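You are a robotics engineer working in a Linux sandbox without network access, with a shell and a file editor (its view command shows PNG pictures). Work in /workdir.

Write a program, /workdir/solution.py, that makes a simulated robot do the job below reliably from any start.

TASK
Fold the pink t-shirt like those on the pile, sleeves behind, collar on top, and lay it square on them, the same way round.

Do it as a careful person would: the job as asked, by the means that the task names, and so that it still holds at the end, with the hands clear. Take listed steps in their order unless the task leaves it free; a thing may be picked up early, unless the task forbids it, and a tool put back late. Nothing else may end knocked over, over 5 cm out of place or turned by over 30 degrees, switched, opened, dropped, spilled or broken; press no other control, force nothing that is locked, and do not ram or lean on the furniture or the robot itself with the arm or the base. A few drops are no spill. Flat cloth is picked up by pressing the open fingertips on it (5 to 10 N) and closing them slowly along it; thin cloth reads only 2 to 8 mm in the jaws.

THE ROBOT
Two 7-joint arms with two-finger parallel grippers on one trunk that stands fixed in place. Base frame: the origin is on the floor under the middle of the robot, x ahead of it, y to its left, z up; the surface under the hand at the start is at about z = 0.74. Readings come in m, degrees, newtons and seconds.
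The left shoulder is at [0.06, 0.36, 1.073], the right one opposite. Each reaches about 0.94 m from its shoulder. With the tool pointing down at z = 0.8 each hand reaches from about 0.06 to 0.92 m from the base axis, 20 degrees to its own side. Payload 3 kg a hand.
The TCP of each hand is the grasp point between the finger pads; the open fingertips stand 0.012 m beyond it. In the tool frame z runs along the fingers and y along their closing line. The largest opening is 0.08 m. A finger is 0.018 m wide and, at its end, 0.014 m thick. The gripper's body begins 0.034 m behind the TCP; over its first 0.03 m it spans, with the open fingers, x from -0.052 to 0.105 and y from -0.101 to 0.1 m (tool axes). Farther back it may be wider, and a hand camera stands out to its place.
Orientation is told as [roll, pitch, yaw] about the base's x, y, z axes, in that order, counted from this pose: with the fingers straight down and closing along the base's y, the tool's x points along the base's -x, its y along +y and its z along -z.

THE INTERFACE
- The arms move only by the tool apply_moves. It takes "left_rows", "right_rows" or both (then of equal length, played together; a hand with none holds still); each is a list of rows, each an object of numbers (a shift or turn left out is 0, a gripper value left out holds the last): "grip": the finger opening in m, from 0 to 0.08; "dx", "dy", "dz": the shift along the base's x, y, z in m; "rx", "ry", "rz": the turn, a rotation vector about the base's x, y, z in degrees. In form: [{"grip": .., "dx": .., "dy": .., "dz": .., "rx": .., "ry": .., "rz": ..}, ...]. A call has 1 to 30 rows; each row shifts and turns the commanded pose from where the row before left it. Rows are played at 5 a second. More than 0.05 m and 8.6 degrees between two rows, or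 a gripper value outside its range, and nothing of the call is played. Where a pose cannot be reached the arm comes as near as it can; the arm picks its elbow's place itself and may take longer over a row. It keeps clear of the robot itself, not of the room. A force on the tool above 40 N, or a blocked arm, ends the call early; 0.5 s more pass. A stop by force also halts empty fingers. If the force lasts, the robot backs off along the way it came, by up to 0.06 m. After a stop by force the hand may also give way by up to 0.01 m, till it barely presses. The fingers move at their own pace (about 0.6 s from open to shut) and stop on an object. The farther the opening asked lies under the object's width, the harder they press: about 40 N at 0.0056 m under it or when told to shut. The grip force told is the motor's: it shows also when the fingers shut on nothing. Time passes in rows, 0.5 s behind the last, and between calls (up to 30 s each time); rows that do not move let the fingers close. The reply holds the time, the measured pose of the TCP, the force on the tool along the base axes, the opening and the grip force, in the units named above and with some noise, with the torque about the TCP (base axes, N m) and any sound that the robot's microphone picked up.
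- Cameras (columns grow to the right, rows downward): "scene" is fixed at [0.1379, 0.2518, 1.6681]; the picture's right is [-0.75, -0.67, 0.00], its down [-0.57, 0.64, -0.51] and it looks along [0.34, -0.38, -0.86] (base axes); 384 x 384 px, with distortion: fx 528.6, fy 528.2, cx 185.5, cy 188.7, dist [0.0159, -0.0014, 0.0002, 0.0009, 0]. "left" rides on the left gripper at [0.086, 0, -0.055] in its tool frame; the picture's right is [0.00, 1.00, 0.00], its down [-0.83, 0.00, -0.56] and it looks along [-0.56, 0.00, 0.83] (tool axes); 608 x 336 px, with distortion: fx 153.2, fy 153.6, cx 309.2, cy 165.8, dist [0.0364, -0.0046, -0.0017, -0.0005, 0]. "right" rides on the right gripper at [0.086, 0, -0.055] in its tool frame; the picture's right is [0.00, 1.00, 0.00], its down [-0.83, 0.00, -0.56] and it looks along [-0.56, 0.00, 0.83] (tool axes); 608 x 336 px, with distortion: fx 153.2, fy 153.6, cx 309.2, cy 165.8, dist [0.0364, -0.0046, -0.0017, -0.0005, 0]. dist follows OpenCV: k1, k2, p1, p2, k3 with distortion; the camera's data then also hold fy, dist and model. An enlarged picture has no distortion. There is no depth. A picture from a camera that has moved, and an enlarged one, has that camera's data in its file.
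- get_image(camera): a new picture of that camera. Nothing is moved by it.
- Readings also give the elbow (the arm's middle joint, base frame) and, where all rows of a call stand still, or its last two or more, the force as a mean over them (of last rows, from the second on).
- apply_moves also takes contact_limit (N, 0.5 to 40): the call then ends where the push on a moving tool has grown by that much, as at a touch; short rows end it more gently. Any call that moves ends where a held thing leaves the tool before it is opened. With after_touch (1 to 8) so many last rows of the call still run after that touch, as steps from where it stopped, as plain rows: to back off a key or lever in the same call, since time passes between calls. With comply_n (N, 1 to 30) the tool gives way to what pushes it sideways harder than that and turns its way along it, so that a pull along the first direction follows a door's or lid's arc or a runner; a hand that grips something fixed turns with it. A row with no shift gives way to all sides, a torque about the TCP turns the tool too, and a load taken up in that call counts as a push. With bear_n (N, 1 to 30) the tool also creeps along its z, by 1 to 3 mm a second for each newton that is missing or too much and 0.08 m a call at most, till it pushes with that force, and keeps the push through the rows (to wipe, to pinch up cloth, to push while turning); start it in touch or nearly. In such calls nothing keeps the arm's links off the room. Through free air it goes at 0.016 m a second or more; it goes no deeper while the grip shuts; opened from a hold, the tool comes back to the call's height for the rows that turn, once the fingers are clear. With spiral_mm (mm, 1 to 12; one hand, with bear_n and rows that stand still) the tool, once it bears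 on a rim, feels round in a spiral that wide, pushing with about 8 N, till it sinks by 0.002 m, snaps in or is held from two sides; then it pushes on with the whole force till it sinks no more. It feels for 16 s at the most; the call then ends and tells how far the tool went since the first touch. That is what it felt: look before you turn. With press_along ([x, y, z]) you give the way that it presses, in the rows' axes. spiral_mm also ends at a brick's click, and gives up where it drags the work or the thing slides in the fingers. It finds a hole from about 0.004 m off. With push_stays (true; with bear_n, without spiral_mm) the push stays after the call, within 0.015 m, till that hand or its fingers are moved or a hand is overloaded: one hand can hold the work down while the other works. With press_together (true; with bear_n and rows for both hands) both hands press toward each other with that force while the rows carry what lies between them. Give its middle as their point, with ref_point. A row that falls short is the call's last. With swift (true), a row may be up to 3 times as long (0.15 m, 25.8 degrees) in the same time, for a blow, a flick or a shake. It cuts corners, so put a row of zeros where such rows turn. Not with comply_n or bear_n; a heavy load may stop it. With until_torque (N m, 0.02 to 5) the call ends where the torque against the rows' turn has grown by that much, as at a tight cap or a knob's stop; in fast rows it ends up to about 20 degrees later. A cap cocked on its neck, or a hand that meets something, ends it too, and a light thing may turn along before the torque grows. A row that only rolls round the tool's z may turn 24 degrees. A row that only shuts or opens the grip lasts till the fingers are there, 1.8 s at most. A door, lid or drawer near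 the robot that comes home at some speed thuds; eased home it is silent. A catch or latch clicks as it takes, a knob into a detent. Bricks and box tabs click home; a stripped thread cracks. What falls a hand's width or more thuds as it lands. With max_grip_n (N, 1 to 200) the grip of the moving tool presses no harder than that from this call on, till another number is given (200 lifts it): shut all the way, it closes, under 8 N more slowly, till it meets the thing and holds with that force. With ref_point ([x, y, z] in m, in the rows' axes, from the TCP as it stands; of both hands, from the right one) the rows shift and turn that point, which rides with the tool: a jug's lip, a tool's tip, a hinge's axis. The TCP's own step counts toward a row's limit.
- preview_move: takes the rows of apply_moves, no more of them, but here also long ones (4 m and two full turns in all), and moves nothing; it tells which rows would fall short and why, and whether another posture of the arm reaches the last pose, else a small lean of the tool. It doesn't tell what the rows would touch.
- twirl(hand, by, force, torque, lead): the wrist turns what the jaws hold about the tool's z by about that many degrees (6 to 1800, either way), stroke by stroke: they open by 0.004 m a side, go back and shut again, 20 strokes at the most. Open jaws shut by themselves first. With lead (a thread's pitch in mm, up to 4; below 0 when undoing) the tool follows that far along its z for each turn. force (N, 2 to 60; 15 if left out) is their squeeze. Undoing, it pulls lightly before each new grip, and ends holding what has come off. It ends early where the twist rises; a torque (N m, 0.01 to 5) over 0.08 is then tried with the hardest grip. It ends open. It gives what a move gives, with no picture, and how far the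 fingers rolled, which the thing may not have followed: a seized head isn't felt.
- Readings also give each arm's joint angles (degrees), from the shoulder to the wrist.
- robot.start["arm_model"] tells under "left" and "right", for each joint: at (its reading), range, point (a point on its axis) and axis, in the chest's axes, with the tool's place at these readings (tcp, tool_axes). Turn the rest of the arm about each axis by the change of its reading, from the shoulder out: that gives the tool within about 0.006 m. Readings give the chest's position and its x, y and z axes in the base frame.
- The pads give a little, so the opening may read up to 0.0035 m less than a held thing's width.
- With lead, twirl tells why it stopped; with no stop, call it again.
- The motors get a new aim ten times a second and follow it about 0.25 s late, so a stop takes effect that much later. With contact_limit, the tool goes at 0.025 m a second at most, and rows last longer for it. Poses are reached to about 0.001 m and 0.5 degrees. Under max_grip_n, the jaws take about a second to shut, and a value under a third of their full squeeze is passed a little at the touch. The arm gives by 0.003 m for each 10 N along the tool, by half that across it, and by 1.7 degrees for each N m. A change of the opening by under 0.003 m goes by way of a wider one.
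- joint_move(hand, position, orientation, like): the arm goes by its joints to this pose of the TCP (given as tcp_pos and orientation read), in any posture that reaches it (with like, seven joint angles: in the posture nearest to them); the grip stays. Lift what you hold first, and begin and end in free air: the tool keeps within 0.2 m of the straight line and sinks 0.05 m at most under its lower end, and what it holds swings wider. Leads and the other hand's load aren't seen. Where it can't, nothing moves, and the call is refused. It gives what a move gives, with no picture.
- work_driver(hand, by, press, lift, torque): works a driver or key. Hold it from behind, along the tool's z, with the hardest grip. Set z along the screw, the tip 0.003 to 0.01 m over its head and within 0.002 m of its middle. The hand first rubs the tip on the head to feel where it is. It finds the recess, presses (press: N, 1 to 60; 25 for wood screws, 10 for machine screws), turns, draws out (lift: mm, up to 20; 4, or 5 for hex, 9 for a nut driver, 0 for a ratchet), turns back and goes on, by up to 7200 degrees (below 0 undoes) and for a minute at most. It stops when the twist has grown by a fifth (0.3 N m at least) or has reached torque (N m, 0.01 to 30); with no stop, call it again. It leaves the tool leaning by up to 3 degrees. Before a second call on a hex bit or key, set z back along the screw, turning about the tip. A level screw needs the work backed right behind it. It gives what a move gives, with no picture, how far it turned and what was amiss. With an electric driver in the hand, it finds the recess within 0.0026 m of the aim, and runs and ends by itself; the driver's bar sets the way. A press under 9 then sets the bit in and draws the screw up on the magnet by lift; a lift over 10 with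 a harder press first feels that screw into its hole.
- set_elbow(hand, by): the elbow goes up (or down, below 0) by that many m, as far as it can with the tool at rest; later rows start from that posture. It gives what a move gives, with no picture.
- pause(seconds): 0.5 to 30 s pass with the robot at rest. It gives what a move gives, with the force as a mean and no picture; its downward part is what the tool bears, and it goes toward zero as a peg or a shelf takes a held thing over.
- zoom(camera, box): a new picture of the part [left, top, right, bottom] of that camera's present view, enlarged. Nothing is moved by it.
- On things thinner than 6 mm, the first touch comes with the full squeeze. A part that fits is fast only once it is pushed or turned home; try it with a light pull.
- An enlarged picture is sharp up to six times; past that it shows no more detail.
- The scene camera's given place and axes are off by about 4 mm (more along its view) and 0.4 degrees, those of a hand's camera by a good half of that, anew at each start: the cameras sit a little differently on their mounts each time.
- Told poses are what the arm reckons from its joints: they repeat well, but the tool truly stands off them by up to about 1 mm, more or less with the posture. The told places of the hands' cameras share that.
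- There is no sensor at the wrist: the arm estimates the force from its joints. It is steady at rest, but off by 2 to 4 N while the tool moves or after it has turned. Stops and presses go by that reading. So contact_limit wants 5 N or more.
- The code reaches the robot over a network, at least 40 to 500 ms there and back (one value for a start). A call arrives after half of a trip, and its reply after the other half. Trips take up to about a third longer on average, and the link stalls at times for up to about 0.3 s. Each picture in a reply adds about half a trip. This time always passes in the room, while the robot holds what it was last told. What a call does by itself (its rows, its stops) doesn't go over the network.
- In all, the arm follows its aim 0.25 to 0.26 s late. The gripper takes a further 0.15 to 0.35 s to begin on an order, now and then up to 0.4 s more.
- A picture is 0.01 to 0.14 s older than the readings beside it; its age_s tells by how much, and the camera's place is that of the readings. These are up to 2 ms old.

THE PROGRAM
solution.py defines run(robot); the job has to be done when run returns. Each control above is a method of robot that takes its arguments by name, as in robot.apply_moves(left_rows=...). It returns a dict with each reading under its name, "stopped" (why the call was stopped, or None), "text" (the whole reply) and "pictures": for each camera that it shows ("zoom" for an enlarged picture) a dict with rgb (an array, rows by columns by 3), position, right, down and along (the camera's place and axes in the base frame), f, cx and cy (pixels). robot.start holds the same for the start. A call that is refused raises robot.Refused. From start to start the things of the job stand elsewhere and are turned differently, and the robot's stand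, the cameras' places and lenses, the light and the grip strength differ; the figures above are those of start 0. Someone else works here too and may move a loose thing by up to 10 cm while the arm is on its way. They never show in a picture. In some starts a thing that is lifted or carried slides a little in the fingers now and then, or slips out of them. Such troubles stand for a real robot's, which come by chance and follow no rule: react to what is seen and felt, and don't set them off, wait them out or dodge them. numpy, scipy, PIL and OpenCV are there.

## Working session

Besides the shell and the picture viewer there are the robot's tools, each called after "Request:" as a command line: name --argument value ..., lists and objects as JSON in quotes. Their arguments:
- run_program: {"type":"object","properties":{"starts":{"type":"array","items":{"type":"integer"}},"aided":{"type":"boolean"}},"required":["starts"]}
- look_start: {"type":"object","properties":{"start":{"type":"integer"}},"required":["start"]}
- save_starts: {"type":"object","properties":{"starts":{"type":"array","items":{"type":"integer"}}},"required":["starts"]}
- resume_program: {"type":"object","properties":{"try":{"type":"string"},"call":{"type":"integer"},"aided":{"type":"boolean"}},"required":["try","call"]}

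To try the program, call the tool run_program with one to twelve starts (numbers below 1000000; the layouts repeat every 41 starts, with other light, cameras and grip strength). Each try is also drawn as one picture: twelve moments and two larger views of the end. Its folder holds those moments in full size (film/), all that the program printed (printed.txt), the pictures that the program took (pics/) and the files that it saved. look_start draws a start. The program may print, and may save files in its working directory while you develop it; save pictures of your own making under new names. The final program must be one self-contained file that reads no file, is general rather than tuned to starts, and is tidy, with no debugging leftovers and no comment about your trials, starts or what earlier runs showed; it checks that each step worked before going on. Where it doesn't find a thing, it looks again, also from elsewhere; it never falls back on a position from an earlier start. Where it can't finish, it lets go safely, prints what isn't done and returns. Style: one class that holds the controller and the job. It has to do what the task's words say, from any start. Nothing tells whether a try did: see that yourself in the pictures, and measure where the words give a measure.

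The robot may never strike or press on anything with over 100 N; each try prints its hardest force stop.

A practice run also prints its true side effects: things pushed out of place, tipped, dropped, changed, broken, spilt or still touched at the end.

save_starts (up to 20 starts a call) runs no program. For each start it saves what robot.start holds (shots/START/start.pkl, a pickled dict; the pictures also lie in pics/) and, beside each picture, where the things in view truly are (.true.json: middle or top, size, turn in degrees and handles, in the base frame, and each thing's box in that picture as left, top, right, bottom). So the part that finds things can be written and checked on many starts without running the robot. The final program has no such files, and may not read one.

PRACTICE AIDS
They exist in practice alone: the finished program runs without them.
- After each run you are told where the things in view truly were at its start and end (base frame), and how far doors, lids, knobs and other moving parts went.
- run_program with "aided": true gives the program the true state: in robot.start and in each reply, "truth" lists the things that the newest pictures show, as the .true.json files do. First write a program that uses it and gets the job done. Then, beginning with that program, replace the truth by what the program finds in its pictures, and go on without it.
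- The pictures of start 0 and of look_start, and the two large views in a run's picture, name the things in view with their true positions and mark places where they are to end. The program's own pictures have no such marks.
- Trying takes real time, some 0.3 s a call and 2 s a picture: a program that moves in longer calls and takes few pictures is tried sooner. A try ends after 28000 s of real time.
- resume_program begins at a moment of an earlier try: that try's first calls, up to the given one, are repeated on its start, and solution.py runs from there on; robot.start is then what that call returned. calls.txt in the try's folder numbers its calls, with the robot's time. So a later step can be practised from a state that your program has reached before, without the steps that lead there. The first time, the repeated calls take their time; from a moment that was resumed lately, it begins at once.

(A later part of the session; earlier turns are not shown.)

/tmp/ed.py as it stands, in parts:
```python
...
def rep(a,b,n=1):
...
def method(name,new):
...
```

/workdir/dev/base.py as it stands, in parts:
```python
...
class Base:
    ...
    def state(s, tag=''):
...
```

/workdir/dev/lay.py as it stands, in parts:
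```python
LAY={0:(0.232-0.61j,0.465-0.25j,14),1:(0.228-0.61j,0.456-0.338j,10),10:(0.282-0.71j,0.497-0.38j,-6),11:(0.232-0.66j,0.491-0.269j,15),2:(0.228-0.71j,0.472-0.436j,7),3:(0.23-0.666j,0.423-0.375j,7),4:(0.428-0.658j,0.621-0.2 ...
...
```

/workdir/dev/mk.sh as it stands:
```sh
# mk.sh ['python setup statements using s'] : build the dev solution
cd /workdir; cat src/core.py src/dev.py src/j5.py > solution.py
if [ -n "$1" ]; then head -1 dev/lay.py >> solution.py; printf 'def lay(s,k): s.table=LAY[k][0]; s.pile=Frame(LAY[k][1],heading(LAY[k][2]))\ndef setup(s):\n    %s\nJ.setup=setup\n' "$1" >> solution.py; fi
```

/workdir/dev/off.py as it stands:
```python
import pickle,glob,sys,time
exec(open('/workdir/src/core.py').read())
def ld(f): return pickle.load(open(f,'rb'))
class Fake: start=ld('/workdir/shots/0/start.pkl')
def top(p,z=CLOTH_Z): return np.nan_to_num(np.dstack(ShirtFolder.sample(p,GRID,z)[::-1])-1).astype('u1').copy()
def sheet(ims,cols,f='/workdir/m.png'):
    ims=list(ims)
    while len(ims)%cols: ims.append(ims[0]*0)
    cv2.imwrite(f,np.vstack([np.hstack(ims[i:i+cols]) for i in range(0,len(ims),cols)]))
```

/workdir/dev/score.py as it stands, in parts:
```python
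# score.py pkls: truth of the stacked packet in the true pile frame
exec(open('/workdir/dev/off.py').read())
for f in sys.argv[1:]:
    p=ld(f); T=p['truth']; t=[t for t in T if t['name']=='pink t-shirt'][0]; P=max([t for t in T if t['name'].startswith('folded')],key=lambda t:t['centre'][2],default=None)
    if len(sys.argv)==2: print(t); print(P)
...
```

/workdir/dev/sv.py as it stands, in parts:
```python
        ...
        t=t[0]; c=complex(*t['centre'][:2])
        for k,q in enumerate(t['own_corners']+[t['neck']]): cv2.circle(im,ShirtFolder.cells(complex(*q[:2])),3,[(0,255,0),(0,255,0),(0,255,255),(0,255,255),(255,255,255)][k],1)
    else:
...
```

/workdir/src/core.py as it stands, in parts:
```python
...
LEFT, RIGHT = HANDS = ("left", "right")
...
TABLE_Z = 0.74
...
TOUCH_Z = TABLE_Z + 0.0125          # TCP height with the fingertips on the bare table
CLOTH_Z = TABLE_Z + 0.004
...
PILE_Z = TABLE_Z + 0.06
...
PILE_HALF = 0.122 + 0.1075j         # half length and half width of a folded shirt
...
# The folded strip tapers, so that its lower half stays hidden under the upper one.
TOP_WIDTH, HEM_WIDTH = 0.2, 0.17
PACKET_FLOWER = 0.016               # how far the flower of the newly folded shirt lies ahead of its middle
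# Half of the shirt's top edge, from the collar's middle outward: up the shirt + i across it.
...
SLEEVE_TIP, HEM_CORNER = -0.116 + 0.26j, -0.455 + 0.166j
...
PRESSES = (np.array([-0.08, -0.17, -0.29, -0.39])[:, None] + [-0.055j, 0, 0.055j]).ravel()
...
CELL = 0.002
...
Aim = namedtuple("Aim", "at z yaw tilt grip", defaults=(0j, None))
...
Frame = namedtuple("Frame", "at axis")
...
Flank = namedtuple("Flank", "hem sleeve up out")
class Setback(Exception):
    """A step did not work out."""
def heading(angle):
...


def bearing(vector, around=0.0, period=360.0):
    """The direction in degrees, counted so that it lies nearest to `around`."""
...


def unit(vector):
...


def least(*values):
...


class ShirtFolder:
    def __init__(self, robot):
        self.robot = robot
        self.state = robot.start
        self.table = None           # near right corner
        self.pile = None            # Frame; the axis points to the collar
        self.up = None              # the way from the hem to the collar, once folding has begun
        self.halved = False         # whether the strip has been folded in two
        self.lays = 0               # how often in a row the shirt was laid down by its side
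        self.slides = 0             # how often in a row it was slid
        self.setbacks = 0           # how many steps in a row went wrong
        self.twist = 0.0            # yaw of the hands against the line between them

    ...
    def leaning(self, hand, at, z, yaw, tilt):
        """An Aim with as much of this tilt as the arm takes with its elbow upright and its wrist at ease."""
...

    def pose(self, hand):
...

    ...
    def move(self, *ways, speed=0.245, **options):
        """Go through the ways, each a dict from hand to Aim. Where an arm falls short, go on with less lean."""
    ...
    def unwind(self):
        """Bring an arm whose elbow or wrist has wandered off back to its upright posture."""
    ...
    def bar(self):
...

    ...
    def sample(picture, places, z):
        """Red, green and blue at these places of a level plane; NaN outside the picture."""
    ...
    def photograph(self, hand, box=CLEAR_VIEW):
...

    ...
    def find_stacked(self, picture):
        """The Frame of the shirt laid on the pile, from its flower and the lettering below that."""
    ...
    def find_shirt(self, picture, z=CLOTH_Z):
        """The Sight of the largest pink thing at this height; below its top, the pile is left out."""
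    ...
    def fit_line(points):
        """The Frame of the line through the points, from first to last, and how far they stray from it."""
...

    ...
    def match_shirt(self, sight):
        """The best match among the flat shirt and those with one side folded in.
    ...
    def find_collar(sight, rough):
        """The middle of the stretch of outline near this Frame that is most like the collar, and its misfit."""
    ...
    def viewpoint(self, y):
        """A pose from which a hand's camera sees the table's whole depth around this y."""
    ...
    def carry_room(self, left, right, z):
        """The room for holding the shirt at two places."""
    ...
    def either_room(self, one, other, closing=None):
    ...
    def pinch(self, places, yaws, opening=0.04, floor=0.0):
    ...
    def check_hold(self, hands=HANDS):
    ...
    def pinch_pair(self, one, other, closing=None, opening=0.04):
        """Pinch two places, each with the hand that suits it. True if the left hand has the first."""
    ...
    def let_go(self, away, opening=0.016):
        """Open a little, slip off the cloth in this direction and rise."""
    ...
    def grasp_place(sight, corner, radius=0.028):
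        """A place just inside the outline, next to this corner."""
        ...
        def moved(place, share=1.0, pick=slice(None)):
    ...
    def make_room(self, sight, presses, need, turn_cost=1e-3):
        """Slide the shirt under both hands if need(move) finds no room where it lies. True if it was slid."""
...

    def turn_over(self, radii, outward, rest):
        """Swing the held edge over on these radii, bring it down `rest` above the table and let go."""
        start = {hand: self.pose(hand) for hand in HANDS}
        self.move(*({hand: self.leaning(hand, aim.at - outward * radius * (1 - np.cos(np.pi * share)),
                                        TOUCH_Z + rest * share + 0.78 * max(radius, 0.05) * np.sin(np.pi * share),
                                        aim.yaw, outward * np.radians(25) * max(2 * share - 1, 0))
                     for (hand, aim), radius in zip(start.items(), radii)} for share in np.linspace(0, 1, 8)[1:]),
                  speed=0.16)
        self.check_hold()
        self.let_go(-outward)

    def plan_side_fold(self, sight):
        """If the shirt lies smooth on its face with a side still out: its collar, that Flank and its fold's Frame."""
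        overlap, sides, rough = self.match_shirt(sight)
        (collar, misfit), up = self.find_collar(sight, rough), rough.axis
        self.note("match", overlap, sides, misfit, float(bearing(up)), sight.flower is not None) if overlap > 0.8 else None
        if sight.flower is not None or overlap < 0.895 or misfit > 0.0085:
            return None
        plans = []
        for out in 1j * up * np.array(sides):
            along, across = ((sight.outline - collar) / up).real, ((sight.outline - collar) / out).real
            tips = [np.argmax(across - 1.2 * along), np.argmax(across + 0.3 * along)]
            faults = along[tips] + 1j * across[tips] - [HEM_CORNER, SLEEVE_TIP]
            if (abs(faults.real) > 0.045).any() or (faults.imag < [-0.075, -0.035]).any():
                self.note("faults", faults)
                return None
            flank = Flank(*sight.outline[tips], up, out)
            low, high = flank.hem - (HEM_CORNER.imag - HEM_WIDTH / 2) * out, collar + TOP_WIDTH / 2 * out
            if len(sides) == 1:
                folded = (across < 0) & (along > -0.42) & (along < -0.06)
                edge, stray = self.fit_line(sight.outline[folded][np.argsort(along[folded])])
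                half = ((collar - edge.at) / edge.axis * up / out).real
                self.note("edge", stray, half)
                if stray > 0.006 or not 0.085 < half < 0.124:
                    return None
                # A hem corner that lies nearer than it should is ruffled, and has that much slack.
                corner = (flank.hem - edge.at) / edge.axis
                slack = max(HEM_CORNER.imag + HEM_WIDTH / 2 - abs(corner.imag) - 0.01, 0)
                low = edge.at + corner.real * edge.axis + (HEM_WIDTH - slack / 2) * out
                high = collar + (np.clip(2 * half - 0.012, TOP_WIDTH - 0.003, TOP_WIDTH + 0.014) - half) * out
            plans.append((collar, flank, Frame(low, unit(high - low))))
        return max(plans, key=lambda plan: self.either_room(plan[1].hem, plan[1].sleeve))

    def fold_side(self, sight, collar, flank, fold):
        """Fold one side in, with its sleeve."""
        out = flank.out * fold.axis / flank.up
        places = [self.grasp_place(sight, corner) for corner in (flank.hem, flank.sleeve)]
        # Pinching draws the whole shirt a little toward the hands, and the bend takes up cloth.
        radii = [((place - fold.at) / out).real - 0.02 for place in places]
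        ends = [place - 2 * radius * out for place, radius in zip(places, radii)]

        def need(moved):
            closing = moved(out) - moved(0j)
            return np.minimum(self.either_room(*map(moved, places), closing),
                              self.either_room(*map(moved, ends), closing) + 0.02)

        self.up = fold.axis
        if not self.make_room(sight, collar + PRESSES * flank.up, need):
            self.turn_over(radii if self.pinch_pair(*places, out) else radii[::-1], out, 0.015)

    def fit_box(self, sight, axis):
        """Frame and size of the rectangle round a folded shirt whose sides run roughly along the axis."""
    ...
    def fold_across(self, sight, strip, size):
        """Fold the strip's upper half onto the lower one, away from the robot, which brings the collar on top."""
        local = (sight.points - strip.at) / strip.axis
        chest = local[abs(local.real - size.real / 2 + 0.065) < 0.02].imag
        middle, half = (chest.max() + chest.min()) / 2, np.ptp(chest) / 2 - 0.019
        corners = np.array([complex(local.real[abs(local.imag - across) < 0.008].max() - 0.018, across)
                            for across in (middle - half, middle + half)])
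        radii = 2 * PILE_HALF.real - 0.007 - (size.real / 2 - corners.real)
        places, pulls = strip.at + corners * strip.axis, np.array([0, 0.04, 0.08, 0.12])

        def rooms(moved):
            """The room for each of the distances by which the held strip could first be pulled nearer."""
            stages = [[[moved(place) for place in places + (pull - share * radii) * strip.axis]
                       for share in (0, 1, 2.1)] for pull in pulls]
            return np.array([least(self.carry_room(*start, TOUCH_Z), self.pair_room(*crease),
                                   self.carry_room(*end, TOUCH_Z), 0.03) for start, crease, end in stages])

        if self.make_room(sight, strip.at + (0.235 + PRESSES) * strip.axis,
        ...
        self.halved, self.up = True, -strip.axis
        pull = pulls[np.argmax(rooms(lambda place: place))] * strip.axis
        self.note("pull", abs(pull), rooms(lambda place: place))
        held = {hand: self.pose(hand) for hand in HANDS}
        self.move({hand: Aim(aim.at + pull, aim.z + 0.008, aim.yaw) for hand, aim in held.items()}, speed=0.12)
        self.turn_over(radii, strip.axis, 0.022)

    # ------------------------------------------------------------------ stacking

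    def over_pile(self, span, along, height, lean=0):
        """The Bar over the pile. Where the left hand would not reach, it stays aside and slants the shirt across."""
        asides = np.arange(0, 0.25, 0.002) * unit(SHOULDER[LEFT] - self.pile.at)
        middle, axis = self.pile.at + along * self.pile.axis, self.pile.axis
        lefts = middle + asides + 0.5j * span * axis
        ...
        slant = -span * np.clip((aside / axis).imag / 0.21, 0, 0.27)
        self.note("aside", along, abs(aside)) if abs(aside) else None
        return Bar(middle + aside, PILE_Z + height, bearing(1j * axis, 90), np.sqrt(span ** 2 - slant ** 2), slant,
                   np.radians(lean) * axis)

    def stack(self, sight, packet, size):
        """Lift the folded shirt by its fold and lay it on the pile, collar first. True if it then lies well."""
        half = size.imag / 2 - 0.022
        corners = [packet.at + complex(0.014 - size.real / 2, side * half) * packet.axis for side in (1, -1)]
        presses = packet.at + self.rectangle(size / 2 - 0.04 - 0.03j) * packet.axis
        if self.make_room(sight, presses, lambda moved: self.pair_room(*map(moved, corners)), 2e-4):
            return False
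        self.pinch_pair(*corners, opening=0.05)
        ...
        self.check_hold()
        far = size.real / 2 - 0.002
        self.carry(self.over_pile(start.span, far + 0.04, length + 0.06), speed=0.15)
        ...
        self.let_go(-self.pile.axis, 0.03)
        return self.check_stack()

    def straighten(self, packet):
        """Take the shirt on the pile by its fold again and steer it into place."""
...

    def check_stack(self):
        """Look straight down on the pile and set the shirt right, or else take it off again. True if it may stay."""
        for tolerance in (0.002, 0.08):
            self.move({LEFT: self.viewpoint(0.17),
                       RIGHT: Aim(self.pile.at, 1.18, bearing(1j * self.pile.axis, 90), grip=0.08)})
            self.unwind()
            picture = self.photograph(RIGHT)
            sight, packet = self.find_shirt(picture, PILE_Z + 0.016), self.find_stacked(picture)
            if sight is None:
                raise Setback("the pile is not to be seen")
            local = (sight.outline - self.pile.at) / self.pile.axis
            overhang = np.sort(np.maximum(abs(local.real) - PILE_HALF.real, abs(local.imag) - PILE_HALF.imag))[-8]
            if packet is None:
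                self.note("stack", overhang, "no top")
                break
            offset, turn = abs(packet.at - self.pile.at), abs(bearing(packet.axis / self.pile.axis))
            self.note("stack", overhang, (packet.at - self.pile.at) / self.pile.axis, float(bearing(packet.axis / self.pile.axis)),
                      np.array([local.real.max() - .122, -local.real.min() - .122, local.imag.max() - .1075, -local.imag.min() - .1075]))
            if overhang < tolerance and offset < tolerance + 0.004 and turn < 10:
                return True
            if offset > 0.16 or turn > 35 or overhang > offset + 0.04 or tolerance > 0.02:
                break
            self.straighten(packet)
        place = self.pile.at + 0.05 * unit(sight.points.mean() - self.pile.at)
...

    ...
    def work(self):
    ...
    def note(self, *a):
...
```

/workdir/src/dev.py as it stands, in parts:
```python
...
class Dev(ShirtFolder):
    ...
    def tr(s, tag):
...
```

```bash
cd /workdir && cat > dev/e20.py <<'E'
# slack before the first fold vs. resulting half widths
exec(open('/workdir/dev/off.py').read())
import glob
for d in sys.argv[1:]:
    row=[]
    for f in sorted(glob.glob(d+'/*survey_l.pkl')):
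        p=ld(f)
        if p['pile'] is None: continue
        s=ShirtFolder(Fake); s.table=p['table']; s.pile=Frame(*p['pile']); si=s.find_shirt(p)
        if si is None: continue
        t=[t for t in p['truth'] if t['name']=='pink t-shirt'][0]; neck=complex(*t['neck'][:2])
        ov,sides,rough=s.match_shirt(si); up=rough.axis; area=len(si.points)*CELL**2
        if si.flower is not None: continue
        if 0.08<area<0.105 and row:
            up=lastup; box,size=s.fit_box(si,up); up=box.axis
        elif ov<0.885: continue
        lastup=up
        col,mis=s.find_collar(si,rough); L=(si.outline-neck)/up; P=(si.points-neck)/up
        prof=lambda sg:[round(1000*(sg*P[abs(P.real-a)<0.004].imag).max()) for a in (-0.04,-0.12,-0.24,-0.33,-0.42)]
        if area<0.105: row.append(f'S L{prof(1)} R{prof(-1)}'); break
        if len(sides)==2:
            tips=[L[np.argmax(sg*L.imag+0.3*L.real)] for sg in (1,-1)]; hems=[L[np.argmax(sg*L.imag-1.2*L.real)] for sg in (1,-1)]
            e=(col-neck)/up
            row=[f"A{area:.3f} col{e.imag*1000:.0f} tip {tips[0].real*1000:.0f},{tips[0].imag*1000:.0f}/{-tips[1].imag*1000:.0f} hem {hems[0].imag*1000:.0f}/{-hems[1].imag*1000:.0f} w24 {prof(1)[2]}/{prof(-1)[2]}"]
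        elif len(row)==1: row.append(f'H{prof(-sides[0])} s{sides[0]} col{((col-neck)/up).imag*1000:.0f}')
    print(d[5:].replace('start',''),' | '.join(row).replace(', ',','))
E
python dev/e20.py runs/028_* runs/027_*
```

```text
028_41 A0.170 col-1 tip -114,257/268 hem 144/166 w24 160/178 | H[99,96,91,89,86] s-1 col-1 | S L[101,102,99,97,93] R[91,89,88,87,79]
028_42 A0.169 col2 tip -127,245/272 hem 151/178 w24 155/182 | H[110,113,107,103,94] s-1 col2 | S L[113,117,115,111,104] R[96,90,85,85,83]
028_44 A0.167 col1 tip -115,262/267 hem 168/130 w24 162/174 | H[108,110,114,110,102] s-1 col2 | S L[108,110,108,97,79] R[93,88,85,74,61]
028_45 A0.164 col0 tip -119,240/248 hem 142/170 w24 142/185 | H[114,121,119,106,87] s-1 col1
028_46 A0.167 col-1 tip -125,248/273 hem 137/181 w24 147/190 | H[96,93,93,89,86] s1 col1 | S L[103,105,101,96,91] R[96,93,88,85,82]
028_47 A0.165 col-5 tip -121,226/268 hem 143/160 w24 135/192 | H[113,116,109,101,94] s-1 col-0
028_49 A0.164 col-3 tip -122,245/276 hem 138/155 w24 131/184 | H[94,92,88,84,80] s-1 col-2 | S L[99,106,104,103,95] R[93,88,84,88,83]
028_50 A0.171 col1 tip -139,238/271 hem 151/158 w24 150/183 | H[111,117,119,109,95] s-1 col2
028_51 A0.173 col1 tip -124,255/274 hem 148/193 w24 148/189 | H[100,102,102,99,90] s-1 col-1 | S L[103,106,105,103,89] R[90,89,85,84,80]
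028_52 A0.162 col2 tip -135,252/269 hem 158/136 w24 163/172 | H[109,108,117,112,98] s-1 col2 | S L[111,113,115,109,92] R[88,86,84,79,69]
028_53 A0.168 col0 tip -122,252/273 hem 152/168 w24 157/185 | H[107,102,104,97,90] s-1 col0 | S L[110,104,107,100,90] R[99,97,91,87,83]
028_57 A0.168 col-7 tip -120,244/282 hem 134/165 w24 132/194 | H[95,97,95,90,82] s-1 col-5 | S L[97,102,102,96,83] R[103,101,96,98,86]
027_0 A0.159 col5 tip -68,267/250 hem 143/171 w24 170/141
027_1 A0.151 col11 tip -79,263/248 hem 110/161 w24 163/155
027_10 A0.157 col-2 tip -79,265/259 hem 119/162 w24 163/167
027_11 A0.155 col-4 tip -112,248/255 hem 128/175 w24 148/163
027_16 A0.162 col-4 tip -60,224/257 hem 139/165 w24 170/165
027_17 A0.170 col0 tip -136,253/266 hem 141/172 w24 154/186 | H[107,105,105,99,92] s-1 col1 | S L[107,106,107,99,90] R[101,99,95,92,83]
027_2 A0.169 col-3 tip -119,252/249 hem 156/169 w24 156/178 | H[96,96,96,93,83] s-1 col-3 | S L[98,99,98,96,83] R[106,101,98,97,92]
027_4 A0.161 col0 tip -67,221/263 hem 106/154 w24 166/173
027_5 A0.167 col2 tip -83,271/259 hem 152/171 w24 166/168 | H[94,96,95,98,88] s1 col1
027_6 A0.157 col-7 tip -135,225/254 hem 117/178 w24 159/161 | S L[87,82,70,67,56] R[107,222,132,133,132]
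027_7 A0.169 col0 tip -126,257/272 hem 155/177 w24 159/180 | H[106,107,107,100,87] s-1 col1 | S L[108,112,110,102,88] R[105,97,94,89,86]
027_8 A0.175 col-1 tip -122,255/274 hem 158/175 w24 160/183 | H[104,101,93,91,83] s-1 col-1 | S L[108,108,105,99,92] R[103,102,98,95,84]
```

```bash
cd /workdir && cat > dev/up.py <<'E'
# up.py cols w h res files[@z]: views turned collar-up about the true neck
exec(open('/workdir/dev/off.py').read())
ims=[]; W,H,res=map(float,sys.argv[2:5])
for f in sys.argv[5:]:
    z=CLOTH_Z
    if '@' in f: f,z=f.split('@'); z=float(z)
    p=ld(f); t=[t for t in p['truth'] or [] if t['name']=='pink t-shirt'][0]
    if 'check_stack' in f: z=0.818
    n=complex(*t['neck'][:2]); c=complex(*t['centre'][:2]); ax=p['pile'][1] if z>0.79 else unit(n-c)
    a=np.arange(0.04,0.04-H,-res); b=np.arange(W/2,-W/2,-res); Z=n+(a[:,None]+1j*b)*ax
    im=np.nan_to_num(np.dstack(ShirtFolder.sample(p,Z,z)[::-1])-1); im=im/np.percentile(im[...,2],85); im=np.clip(215*np.clip(im,0,9)**1.6,0,255).astype('u1').copy()
    px=lambda q:(round((W/2-((q-n)/ax).imag)/res),round((0.04-((q-n)/ax).real)/res))
    for k,q in enumerate(t['own_corners']+[t['neck']]): cv2.circle(im,px(complex(*q[:2])),3,[(0,255,0),(0,255,0),(0,255,255),(0,255,255),(255,255,255)][k],1)
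    for sg in (1,-1):
        for u in np.arange(0,-H,-0.02): cv2.circle(im,px(n+(u+sg*0.105j)*ax),1,(0,255,0),-1)
    cv2.putText(im,f.split('/')[-2].replace('start','')+' '+f.split('/')[-1][:3],(3,12),0,.42,(0,255,255)); ims.append(im)
sheet(ims,int(sys.argv[1]))
E
python dev/up.py 6 0.42 0.33 0.0015 $(for k in 46 51 52 57; do d=runs/028_start$k; ls $d/v06*l.pkl $d/v08*l.pkl; ls $d/*survey_l.pkl | tail -3; ls $d/*check_stack*pkl | head -1; done)
```

```text
(no output)
```

View /workdir/m.png

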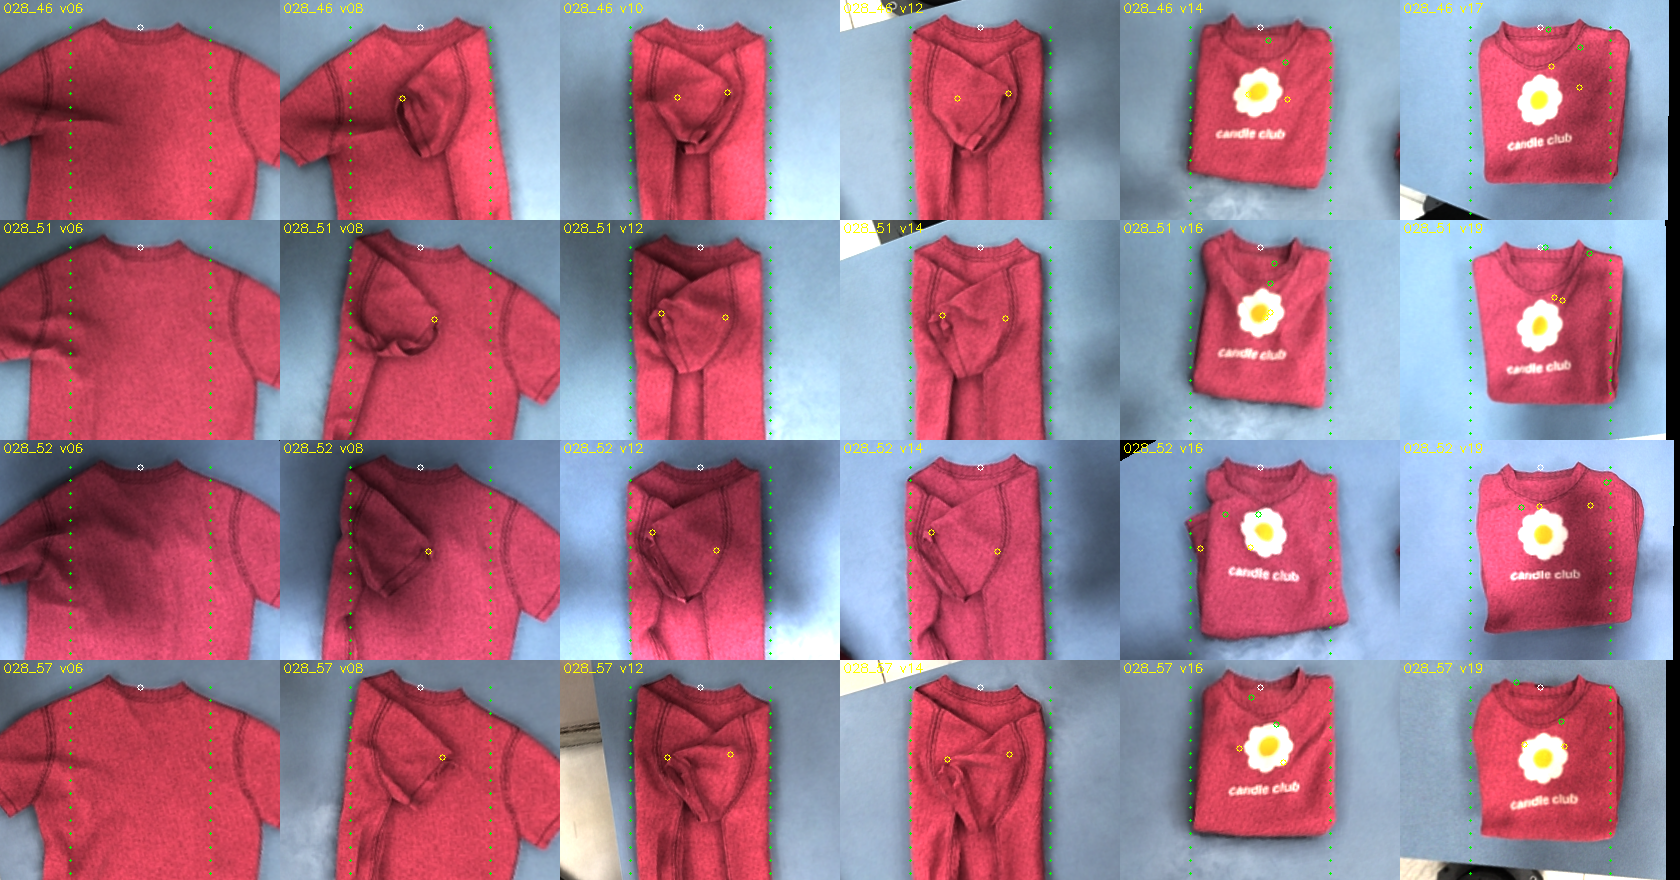

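```bash
cd /workdir && cat dev/ed.py && cp src/core.py src/core_028.py && cat > dev/p11.py <<'E'
exec(open('/workdir/dev/ed.py').read())
rep('TOP_WIDTH, HEM_WIDTH = 0.2, 0.17','TOP_WIDTH, HEM_WIDTH = 0.2, 0.184')
rep('PACKET_FLOWER = 0.016 ','PACKET_FLOWER = 0.008 ')
method('turn_over','''    def turn_over(self, pulls, radii, outward, rest):
        """Pull the held edge outward, swing it over on these radii, bring it down `rest` above the table and let go."""
        held = {hand: self.pose(hand) for hand in HANDS}
        start = {hand: Aim(aim.at + pull * outward, aim.z + 0.008, aim.yaw)
                 for (hand, aim), pull in zip(held.items(), pulls)}
        if max(pulls) > 0:
            self.move(start, speed=0.12)
        self.move(*({hand: self.leaning(hand, aim.at - outward * radius * (1 - np.cos(np.pi * share)),
                                        TOUCH_Z + rest * share + 0.78 * max(radius, 0.05) * np.sin(np.pi * share),
                                        aim.yaw, outward * np.radians(25) * max(2 * share - 1, 0))
                     for (hand, aim), radius in zip(start.items(), radii)} for share in np.linspace(0, 1, 8)[1:]),
                  speed=0.16)
        self.check_hold()
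        self.let_go(-outward)
''')
method('plan_side_fold','''    def plan_side_fold(self, sight):
        """If the shirt lies smooth on its face with a side still out, the plan for folding that in.

        It holds the collar, the Flank, the fold's Frame and how far to pull hem and sleeve outward first.
        """
        overlap, sides, rough = self.match_shirt(sight)
        (collar, misfit), up = self.find_collar(sight, rough), rough.axis
        self.note("match", overlap, sides, misfit, float(bearing(up)), sight.flower is not None) if overlap > 0.8 else None
        if sight.flower is not None or overlap < 0.89 or misfit > 0.009:
            return None
        plans = []
        for out in 1j * up * np.array(sides):
            along, across = ((sight.outline - collar) / up).real, ((sight.outline - collar) / out).real
            tips = [np.argmax(across - 1.2 * along), np.argmax(across + 0.3 * along)]
            faults = along[tips] + 1j * across[tips] - [HEM_CORNER, SLEEVE_TIP]
            if (abs(faults.real) > 0.045).any() or (faults.imag < [-0.075, -0.04]).any():
                self.note("faults", faults)
                return None
            flank = Flank(*sight.outline[tips], up, out)
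            if len(sides) == 2:
                low = flank.hem - (HEM_CORNER.imag - HEM_WIDTH / 2 + 0.004) * out
                high = flank.sleeve - (SLEEVE_TIP.imag - TOP_WIDTH / 2 + 0.002) * out
                pulls = np.clip(0.015 - faults.imag, 0.015, 0.05)
            else:
                folded = (across < 0) & (along > -0.42) & (along < -0.06)
                edge, stray = self.fit_line(sight.outline[folded][np.argsort(along[folded])])
                half = ((collar - edge.at) / edge.axis * up / out).real
                self.note("edge", stray, half)
                if stray > 0.006 or not 0.08 < half < 0.124:
                    return None
                # A hem corner that lies nearer than it should is ruffled, and has that much slack.
                corner = (flank.hem - edge.at) / edge.axis
                slack = max(HEM_CORNER.imag + HEM_WIDTH / 2 - abs(corner.imag) - 0.014, 0)
                low = edge.at + corner.real * edge.axis + (HEM_WIDTH - slack / 2) * out
                high = collar + np.clip(0.103, TOP_WIDTH - half, TOP_WIDTH + 0.014 - half) * out
                pulls = np.zeros(2)
            plans.append((collar, flank, Frame(low, unit(high - low)), pulls))
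        return max(plans, key=lambda plan: sum(plan[-1]))
''')
method('fold_side','''    def fold_side(self, sight, collar, flank, fold, pulls):
        """Fold one side in, with its sleeve."""
        out = flank.out * fold.axis / flank.up
        places = np.array([self.grasp_place(sight, corner) for corner in (flank.hem, flank.sleeve)])
        # Pinching draws the whole shirt a little toward the hands, and the bend takes up cloth.
        radii = ((places - fold.at) / out).real - 0.02

        def need(moved):
            closing, pulled = moved(out) - moved(0j), [moved(place) for place in places + pulls * out]
            return least(self.either_room(*map(moved, places), closing),
                         np.maximum(*(self.carry_room(*pulled[::order], TOUCH_Z) for order in (1, -1))) + 0.01,
                         self.either_room(*map(moved, places + (pulls - 2 * radii) * out), closing) + 0.02)

        self.up = fold.axis
        if not self.make_room(sight, collar + PRESSES * flank.up, need):
            order = 1 if self.pinch_pair(*places, out) else -1
            self.note("pulls", pulls) if pulls.any() else None
            self.turn_over(pulls[::order], radii[::order], out, 0.015)
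''')
rep('''        pull = pulls[np.argmax(rooms(lambda place: place))] * strip.axis
        self.note("pull", abs(pull), rooms(lambda place: place))
        held = {hand: self.pose(hand) for hand in HANDS}
        self.move({hand: Aim(aim.at + pull, aim.z + 0.008, aim.yaw) for hand, aim in held.items()}, speed=0.12)
        self.turn_over(radii, strip.axis, 0.022)
''','''        pull = pulls[np.argmax(rooms(lambda place: place))]
        self.turn_over((pull, pull), radii, strip.axis, 0.022)
''')
rep('''    def over_pile(self, span, along, height, lean=0):''','''    def over_pile(self, span, offset, height, lean=0):''')
rep('self.pile.at + along * self.pile.axis, self.pile.axis','self.pile.at + offset * self.pile.axis, self.pile.axis')
rep('''        self.note("aside", along, abs(aside)) if abs(aside) else None
''','')
rep('''        half = size.imag / 2 - 0.022
        corners = [packet.at + complex(0.014 - size.real / 2, side * half) * packet.axis for side in (1, -1)]
''','''        half = size.imag / 2 - 0.022
        # For a pile at the end of its reach, the left hand takes the very corner.
        leftward = 0.006j * (self.over_pile(2 * half, PILE_HALF.real, 0.2).slant < -0.01)
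        corners = packet.at + (0.014 - size.real / 2 + np.array([1j * half + 2 * leftward, -1j * half])) * packet.axis
''')
rep('far = size.real / 2 - 0.002','far = size.real / 2 - 0.003 + leftward')
method('straighten','')
method('check_stack','''    def check_stack(self):
        """Look straight down on the pile. True if the shirt may stay there; otherwise it is taken off again."""
        self.move({LEFT: self.viewpoint(0.17),
                   RIGHT: Aim(self.pile.at, 1.18, bearing(1j * self.pile.axis, 90), grip=0.08)})
        self.unwind()
        picture = self.photograph(RIGHT)
        sight, packet = self.find_shirt(picture, PILE_Z + 0.016), self.find_stacked(picture)
        if sight is None:
            raise Setback("the pile is not to be seen")
        self.stackings += 1
        if packet:
            local = (sight.outline - self.pile.at) / self.pile.axis
            overhang = np.sort(np.maximum(abs(local.real) - PILE_HALF.real, abs(local.imag) - PILE_HALF.imag))[-8]
            error = max(overhang, abs(packet.at - self.pile.at) - 0.008, 0.1 * abs(packet.axis - self.pile.axis))
            self.note("stack", overhang, (packet.at - self.pile.at) / self.pile.axis, float(bearing(packet.axis / self.pile.axis)),
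                      np.array([local.real.max() - .122, -local.real.min() - .122, local.imag.max() - .1075, -local.imag.min() - .1075]))
            if error < 0.014 + 0.003 * self.stackings:
                return True
        place = self.pile.at + 0.05 * unit(sight.points.mean() - self.pile.at)
        self.pinch({RIGHT: place}, {RIGHT: bearing(1j * self.pile.axis, 90)}, 0.06, PILE_Z - TABLE_Z + 0.002)
        self.up = None
        raise Setback("the shirt did not lie square on the pile")
''')
rep('''        self.setbacks = 0           # how many steps in a row went wrong
''','''        self.stackings = 0          # how often it was laid on the pile
        self.setbacks = 0           # how many steps in a row went wrong
''')
E
python dev/p11.py; python - <<'E'
import pickle,glob
for f in sorted(glob.glob('/workdir/shots/*/start.pkl'))[:8]:
    p=pickle.load(open(f,'rb'))['pictures']; print(f,p.keys(),p['scene']['f'],p['scene']['cx'],p['scene']['position'])
E
grep -n "def over_pile" -B3 src/core.py; grep -n "def check_stack" -B5 src/core.py
```

```text
import re
P='/workdir/src/core.py'
def get(): return open(P).read()
def rep(a,b,n=1):
    s=get(); assert s.count(a)==n,(s.count(a),a); open(P,'w').write(s.replace(a,b))
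def method(name,new):
    s=get(); m=re.search(r'(    @staticmethod\n)?    def '+name+r'\(.*?(?=\n    (?:@staticmethod|def |# ---)|\n\ndef |\Z)',s,re.S); assert m,name
    new=new.strip('\n')
    open(P,'w').write(s[:m.start()]+(new+'\n' if new else '')+s[m.end()+(0 if new else 1):])
/workdir/shots/0/start.pkl dict_keys(['scene', 'right', 'left']) 528.6 185.5 [0.1379 0.2518 1.6681]
/workdir/shots/1/start.pkl dict_keys(['scene', 'right', 'left']) 528.6 185.5 [0.217  0.2045 1.712 ]
/workdir/shots/10/start.pkl dict_keys(['scene', 'right', 'left']) 528.6 185.5 [0.1705 0.1599 1.6247]
/workdir/shots/11/start.pkl dict_keys(['scene', 'right', 'left']) 528.6 185.5 [2.387e-01 4.000e-04 1.708e+00]
/workdir/shots/12/start.pkl dict_keys(['scene', 'right', 'left']) 528.6 185.5 [0.48   0.0775 1.6365]
/workdir/shots/13/start.pkl dict_keys(['scene', 'right', 'left']) 528.6 185.5 [0.3437 0.2008 1.6894]
/workdir/shots/14/start.pkl dict_keys(['scene', 'right', 'left']) 528.6 185.5 [0.4149 0.109  1.7055]
/workdir/shots/15/start.pkl dict_keys(['scene', 'right', 'left']) 528.6 185.5 [ 0.3186 -0.0654  1.6608]
862-
863-    # ------------------------------------------------------------------ stacking
864-
865:    def over_pile(self, span, offset, height, lean=0):
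900-                     for back, height, lean in slope), speed=0.1)
901-        self.check_hold()
902-        self.let_go(-self.pile.axis, 0.03)
903-        return self.check_stack()
904-
905:    def check_stack(self):
```

```bash
cd /workdir && cat > src/j5.py <<'E'
class J(Dev):
    limit = 260; HS = [(0.325, 0.05), (0.345, 0.05), (0.335, 0.0)]
    def lay(s, bar, *a):
        s.robot.get_image(camera='scene'); t = s.robot.truth; b = s.bar()
        if t and a[2] > 0: s.note('HANG', *[f"{round(100*((complex(*q[:2])-b.at)/heading(b.angle)).real)},{round(100*((complex(*q[:2])-b.at)/heading(b.angle)).imag)},{round(100*(b.z-q[2]))}" for q in t['own_corners'] + [t['neck']] if b.z - q[2] > 0.1])
        return super().lay(bar, *a)
    def lay_by_side(s, *a):
        k = min(LAY, key=lambda k: abs(LAY[k][1] - s.pile.at)) % len(s.HS)
        s.hs = s.HS[k]; s.note('HS', k); return super().lay_by_side(*a)
    def job(s):
        s.setup(); s.work(); s.tr('end')
    def setup(s): pass
def run(robot): J(robot).job()
def true_up(s):
    s.robot.get_image(camera='left'); t = s.robot.truth; s.up = unit(complex(*t['neck'][:2]) - complex(*t['centre'][:2])); s.limit = s.state['t'] + 75
E
head -1 dev/lay.py | cut -c1-1500; bash dev/mk.sh 's.limit=205' && d=runs/028_start49; timeout 500 python dev/fake.py $d/v02*r.pkl $d/v{01,04,06,08,10,12,14,16}*l.pkl | cut -c1-150| tail -32
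```

```text
LAY={0:(0.232-0.61j,0.465-0.25j,14),1:(0.228-0.61j,0.456-0.338j,10),10:(0.282-0.71j,0.497-0.38j,-6),11:(0.232-0.66j,0.491-0.269j,15),2:(0.228-0.71j,0.472-0.436j,7),3:(0.23-0.666j,0.423-0.375j,7),4:(0.428-0.658j,0.621-0.269j,21),5:(0.332-0.606j,0.56-0.294j,21),6:(0.436-0.66j,0.703-0.289j,28),7:(0.23-0.562j,0.405-0.248j,-16),8:(0.434-0.658j,0.721-0.42j,24),9:(0.332-0.562j,0.559-0.196j,13)}
[3 t=2 w=0] survey v01 area 0.034 table (0.432-0.666j) pile (0.718-0.419j) 24.0
[6 t=7 w=0] pinch l:[0.7122,0.0703,0.7533] [0,0,-35] q[2,0,0,49] F[0,0,0] o=0.003 r:[0.57,-0.3,1.27] [0,13,0] q[15,5,0,58] F[0,0,0] o=0.08
[12 t=20 w=0] pinch l:[0.6,0.37,0.98] [0,0,-90] q[2,0,0,49] F[0,0,0] o=0.003 r:[0.604,-0.1307,0.7533] [0,0,83] q[15,5,0,58] F[0,0,0] o=0.003
[15 t=24 w=0] taut 0.545 0.58Traceback (most recent call last):
  File "/workdir/dev/fake.py", line 25, in <module>
    try: g['run'](r)
         ~~~~~~~~^^^
  File "/workdir/solution.py", line 1040, in run
    def run(robot): J(robot).job()
                    ~~~~~~~~~~~~^^
  File "/workdir/solution.py", line 1038, in job
    s.setup(); s.work(); s.tr('end')
               ~~~~~~^^
  File "/workdir/solution.py", line 981, in work
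    if self.step():
       ~~~~~~~~~^^
  File "/workdir/solution.py", line 957, in step
    return self.open_out(sight)
           ~~~~~~~~~~~~~^^^^^^^
  File "/workdir/solution.py", line 677, in open_out
    self.lay(bar, shape, [(0.26 + 0.22j, -0.1 + 0.27j)], -1, LAY_LOOSELY)
    ~~~~~~~~^^^^^^^^^^^^^^^^^^^^^^^^^^^^^^^^^^^^^^^^^^^^^^^^^^^^^^^^^^^^^
  File "/workdir/solution.py", line 1031, in lay
    s.robot.get_image(camera='scene'); t = s.robot.truth; b = s.bar()
    ~~~~~~~~~~~~~~~~~^^^^^^^^^^^^^^^^
  File "/workdir/solution.py", line 999, in f
    o = getattr(s.r, n)(**k); s.calls += 1; s.t = o.get('t', s.t)
        ~~~~~~~^^^^^^^^
AttributeError: 'R' object has no attribute 'get_image'
```

```bash
cd /workdir && sed -i "s/s.robot.get_image(camera='scene'); t = s.robot.truth; b/t = s.robot.truth; b/" src/j5.py; bash dev/mk.sh 's.limit=205' && d=runs/028_start49; timeout 500 python dev/fake.py $d/v03*r.pkl $d/v{01,04,06,08,10,12,14,16}*l.pkl | cut -c1-150| tail -28; ls $d/*.pkl | head -3
```

```text
[43 t=75 w=2] match 0.931 (-1,) 0.004 73.5 False
[43 t=75 w=2] edge 0.001 0.098
[43 t=75 w=2] need -0.101
[43 t=75 w=3] slide (-0.1+0.02j) 15.0 0.025 0.01 span 0.31 goal (-0.087+0.04j) 15.0 0.025
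[51 t=87 w=3] survey v10 area 0.129 table (0.432-0.666j) pile (0.718-0.419j) 24.0
[51 t=87 w=3] box (0.612+0.082j) 85.739 (0.472+0.364j) 0.751 None
[51 t=87 w=3] match 0.937 (-1,) 0.005 90.0 False
[51 t=87 w=3] edge 0.002 0.104
[54 t=92 w=3] pinch l:[0.795,0.1923,0.7533] [0,0,-93] q[2,0,0,49] F[0,0,0] o=0.003 r:[0.6633,-0.1481,0.7533] [0,0,87] q[15,5,0,58] F[0,0,0] o=0.003
[60 t=102 w=3] survey v12 area 0.088 table (0.432-0.666j) pile (0.718-0.419j) 24.0
[60 t=102 w=3] box (0.552+0.083j) 90.231 (0.489+0.197j) 0.92 None
[60 t=102 w=3] need -0.133
[60 t=102 w=4] slide (0.15-0.1j) 75.0 0.01 0.01 span 0.329 goal (0.15+0.02j) 75.0 0.011
[68 t=118 w=5] survey v14 area 0.09 table (0.432-0.666j) pile (0.718-0.419j) 24.0
[68 t=118 w=5] box (0.703-0.022j) 164.564 (0.494+0.198j) 0.917 None
[71 t=124 w=5] pinch l:[0.5212,0.1118,0.7533] [0,0,-105] q[2,0,0,49] F[0,0,0] o=0.003 r:[0.4674,-0.0378,0.7533] [0,0,75] q[15,5,0,58] F[0,0,0] o=0.003
[78 t=137 w=5] survey v16 area 0.044 table (0.432-0.666j) pile (0.718-0.419j) 24.0
[78 t=137 w=5] box (0.705-0.038j) -11.328 (0.245+0.201j) 0.9 (0.008+0.001j)
[81 t=142 w=5] pinch l:[0.6162,0.0715,0.7533] [0,0,-101] q[2,0,0,49] F[0,0,0] o=0.003 r:[0.5831,-0.0939,0.7533] [0,0,79] q[15,5,0,58] F[0,0,0] o=0.003
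[89 t=160 w=5] stack 0.002 (-0.023+0.014j) 2.276 [-0.02  -0.     0.003 -0.015]
[92 t=164 w=5] pinch l:[0.57,0.17,1.27] [0,4,0] q[2,0,0,49] F[0,0,0] o=0.08 r:[0.6703,-0.403,0.8153] [0,0,114] q[15,5,0,58] F[0,0,0] o=0.003
[92 t=164 w=5] SETBACK the shirt did not lie square on the pile
[100 t=177 w=5] survey v20 area 0.033 table (0.432-0.666j) pile (0.718-0.419j) 24.0
[103 t=182 w=5] pinch l:[0.7085,0.0715,0.7533] [0,0,-35] q[2,0,0,49] F[0,0,0] o=0.003 r:[0.57,-0.4193,1.27] [0,4,0] q[15,5,0,58] F[0,0,0] o=0.08
[109 t=196 w=5] pinch l:[0.6,0.37,0.98] [0,0,-90] q[2,0,0,49] F[0,0,0] o=0.003 r:[0.6156,0.0365,0.7533] [0,0,121] q[15,5,0,58] F[0,0,0] o=0.003
[112 t=200 w=5] taut 0.399 0.58
[113 t=201 w=5] lay (0.85+0.07j) 85 -1 room 0.038 cloth 0.044 stroke 0.47
The shirt is not folded and stacked: the shirt did not lie square on the pile
runs/028_start49/v01_survey_l.pkl
runs/028_start49/v02_survey_r.pkl
runs/028_start49/v03_draw_out_r.pkl
```

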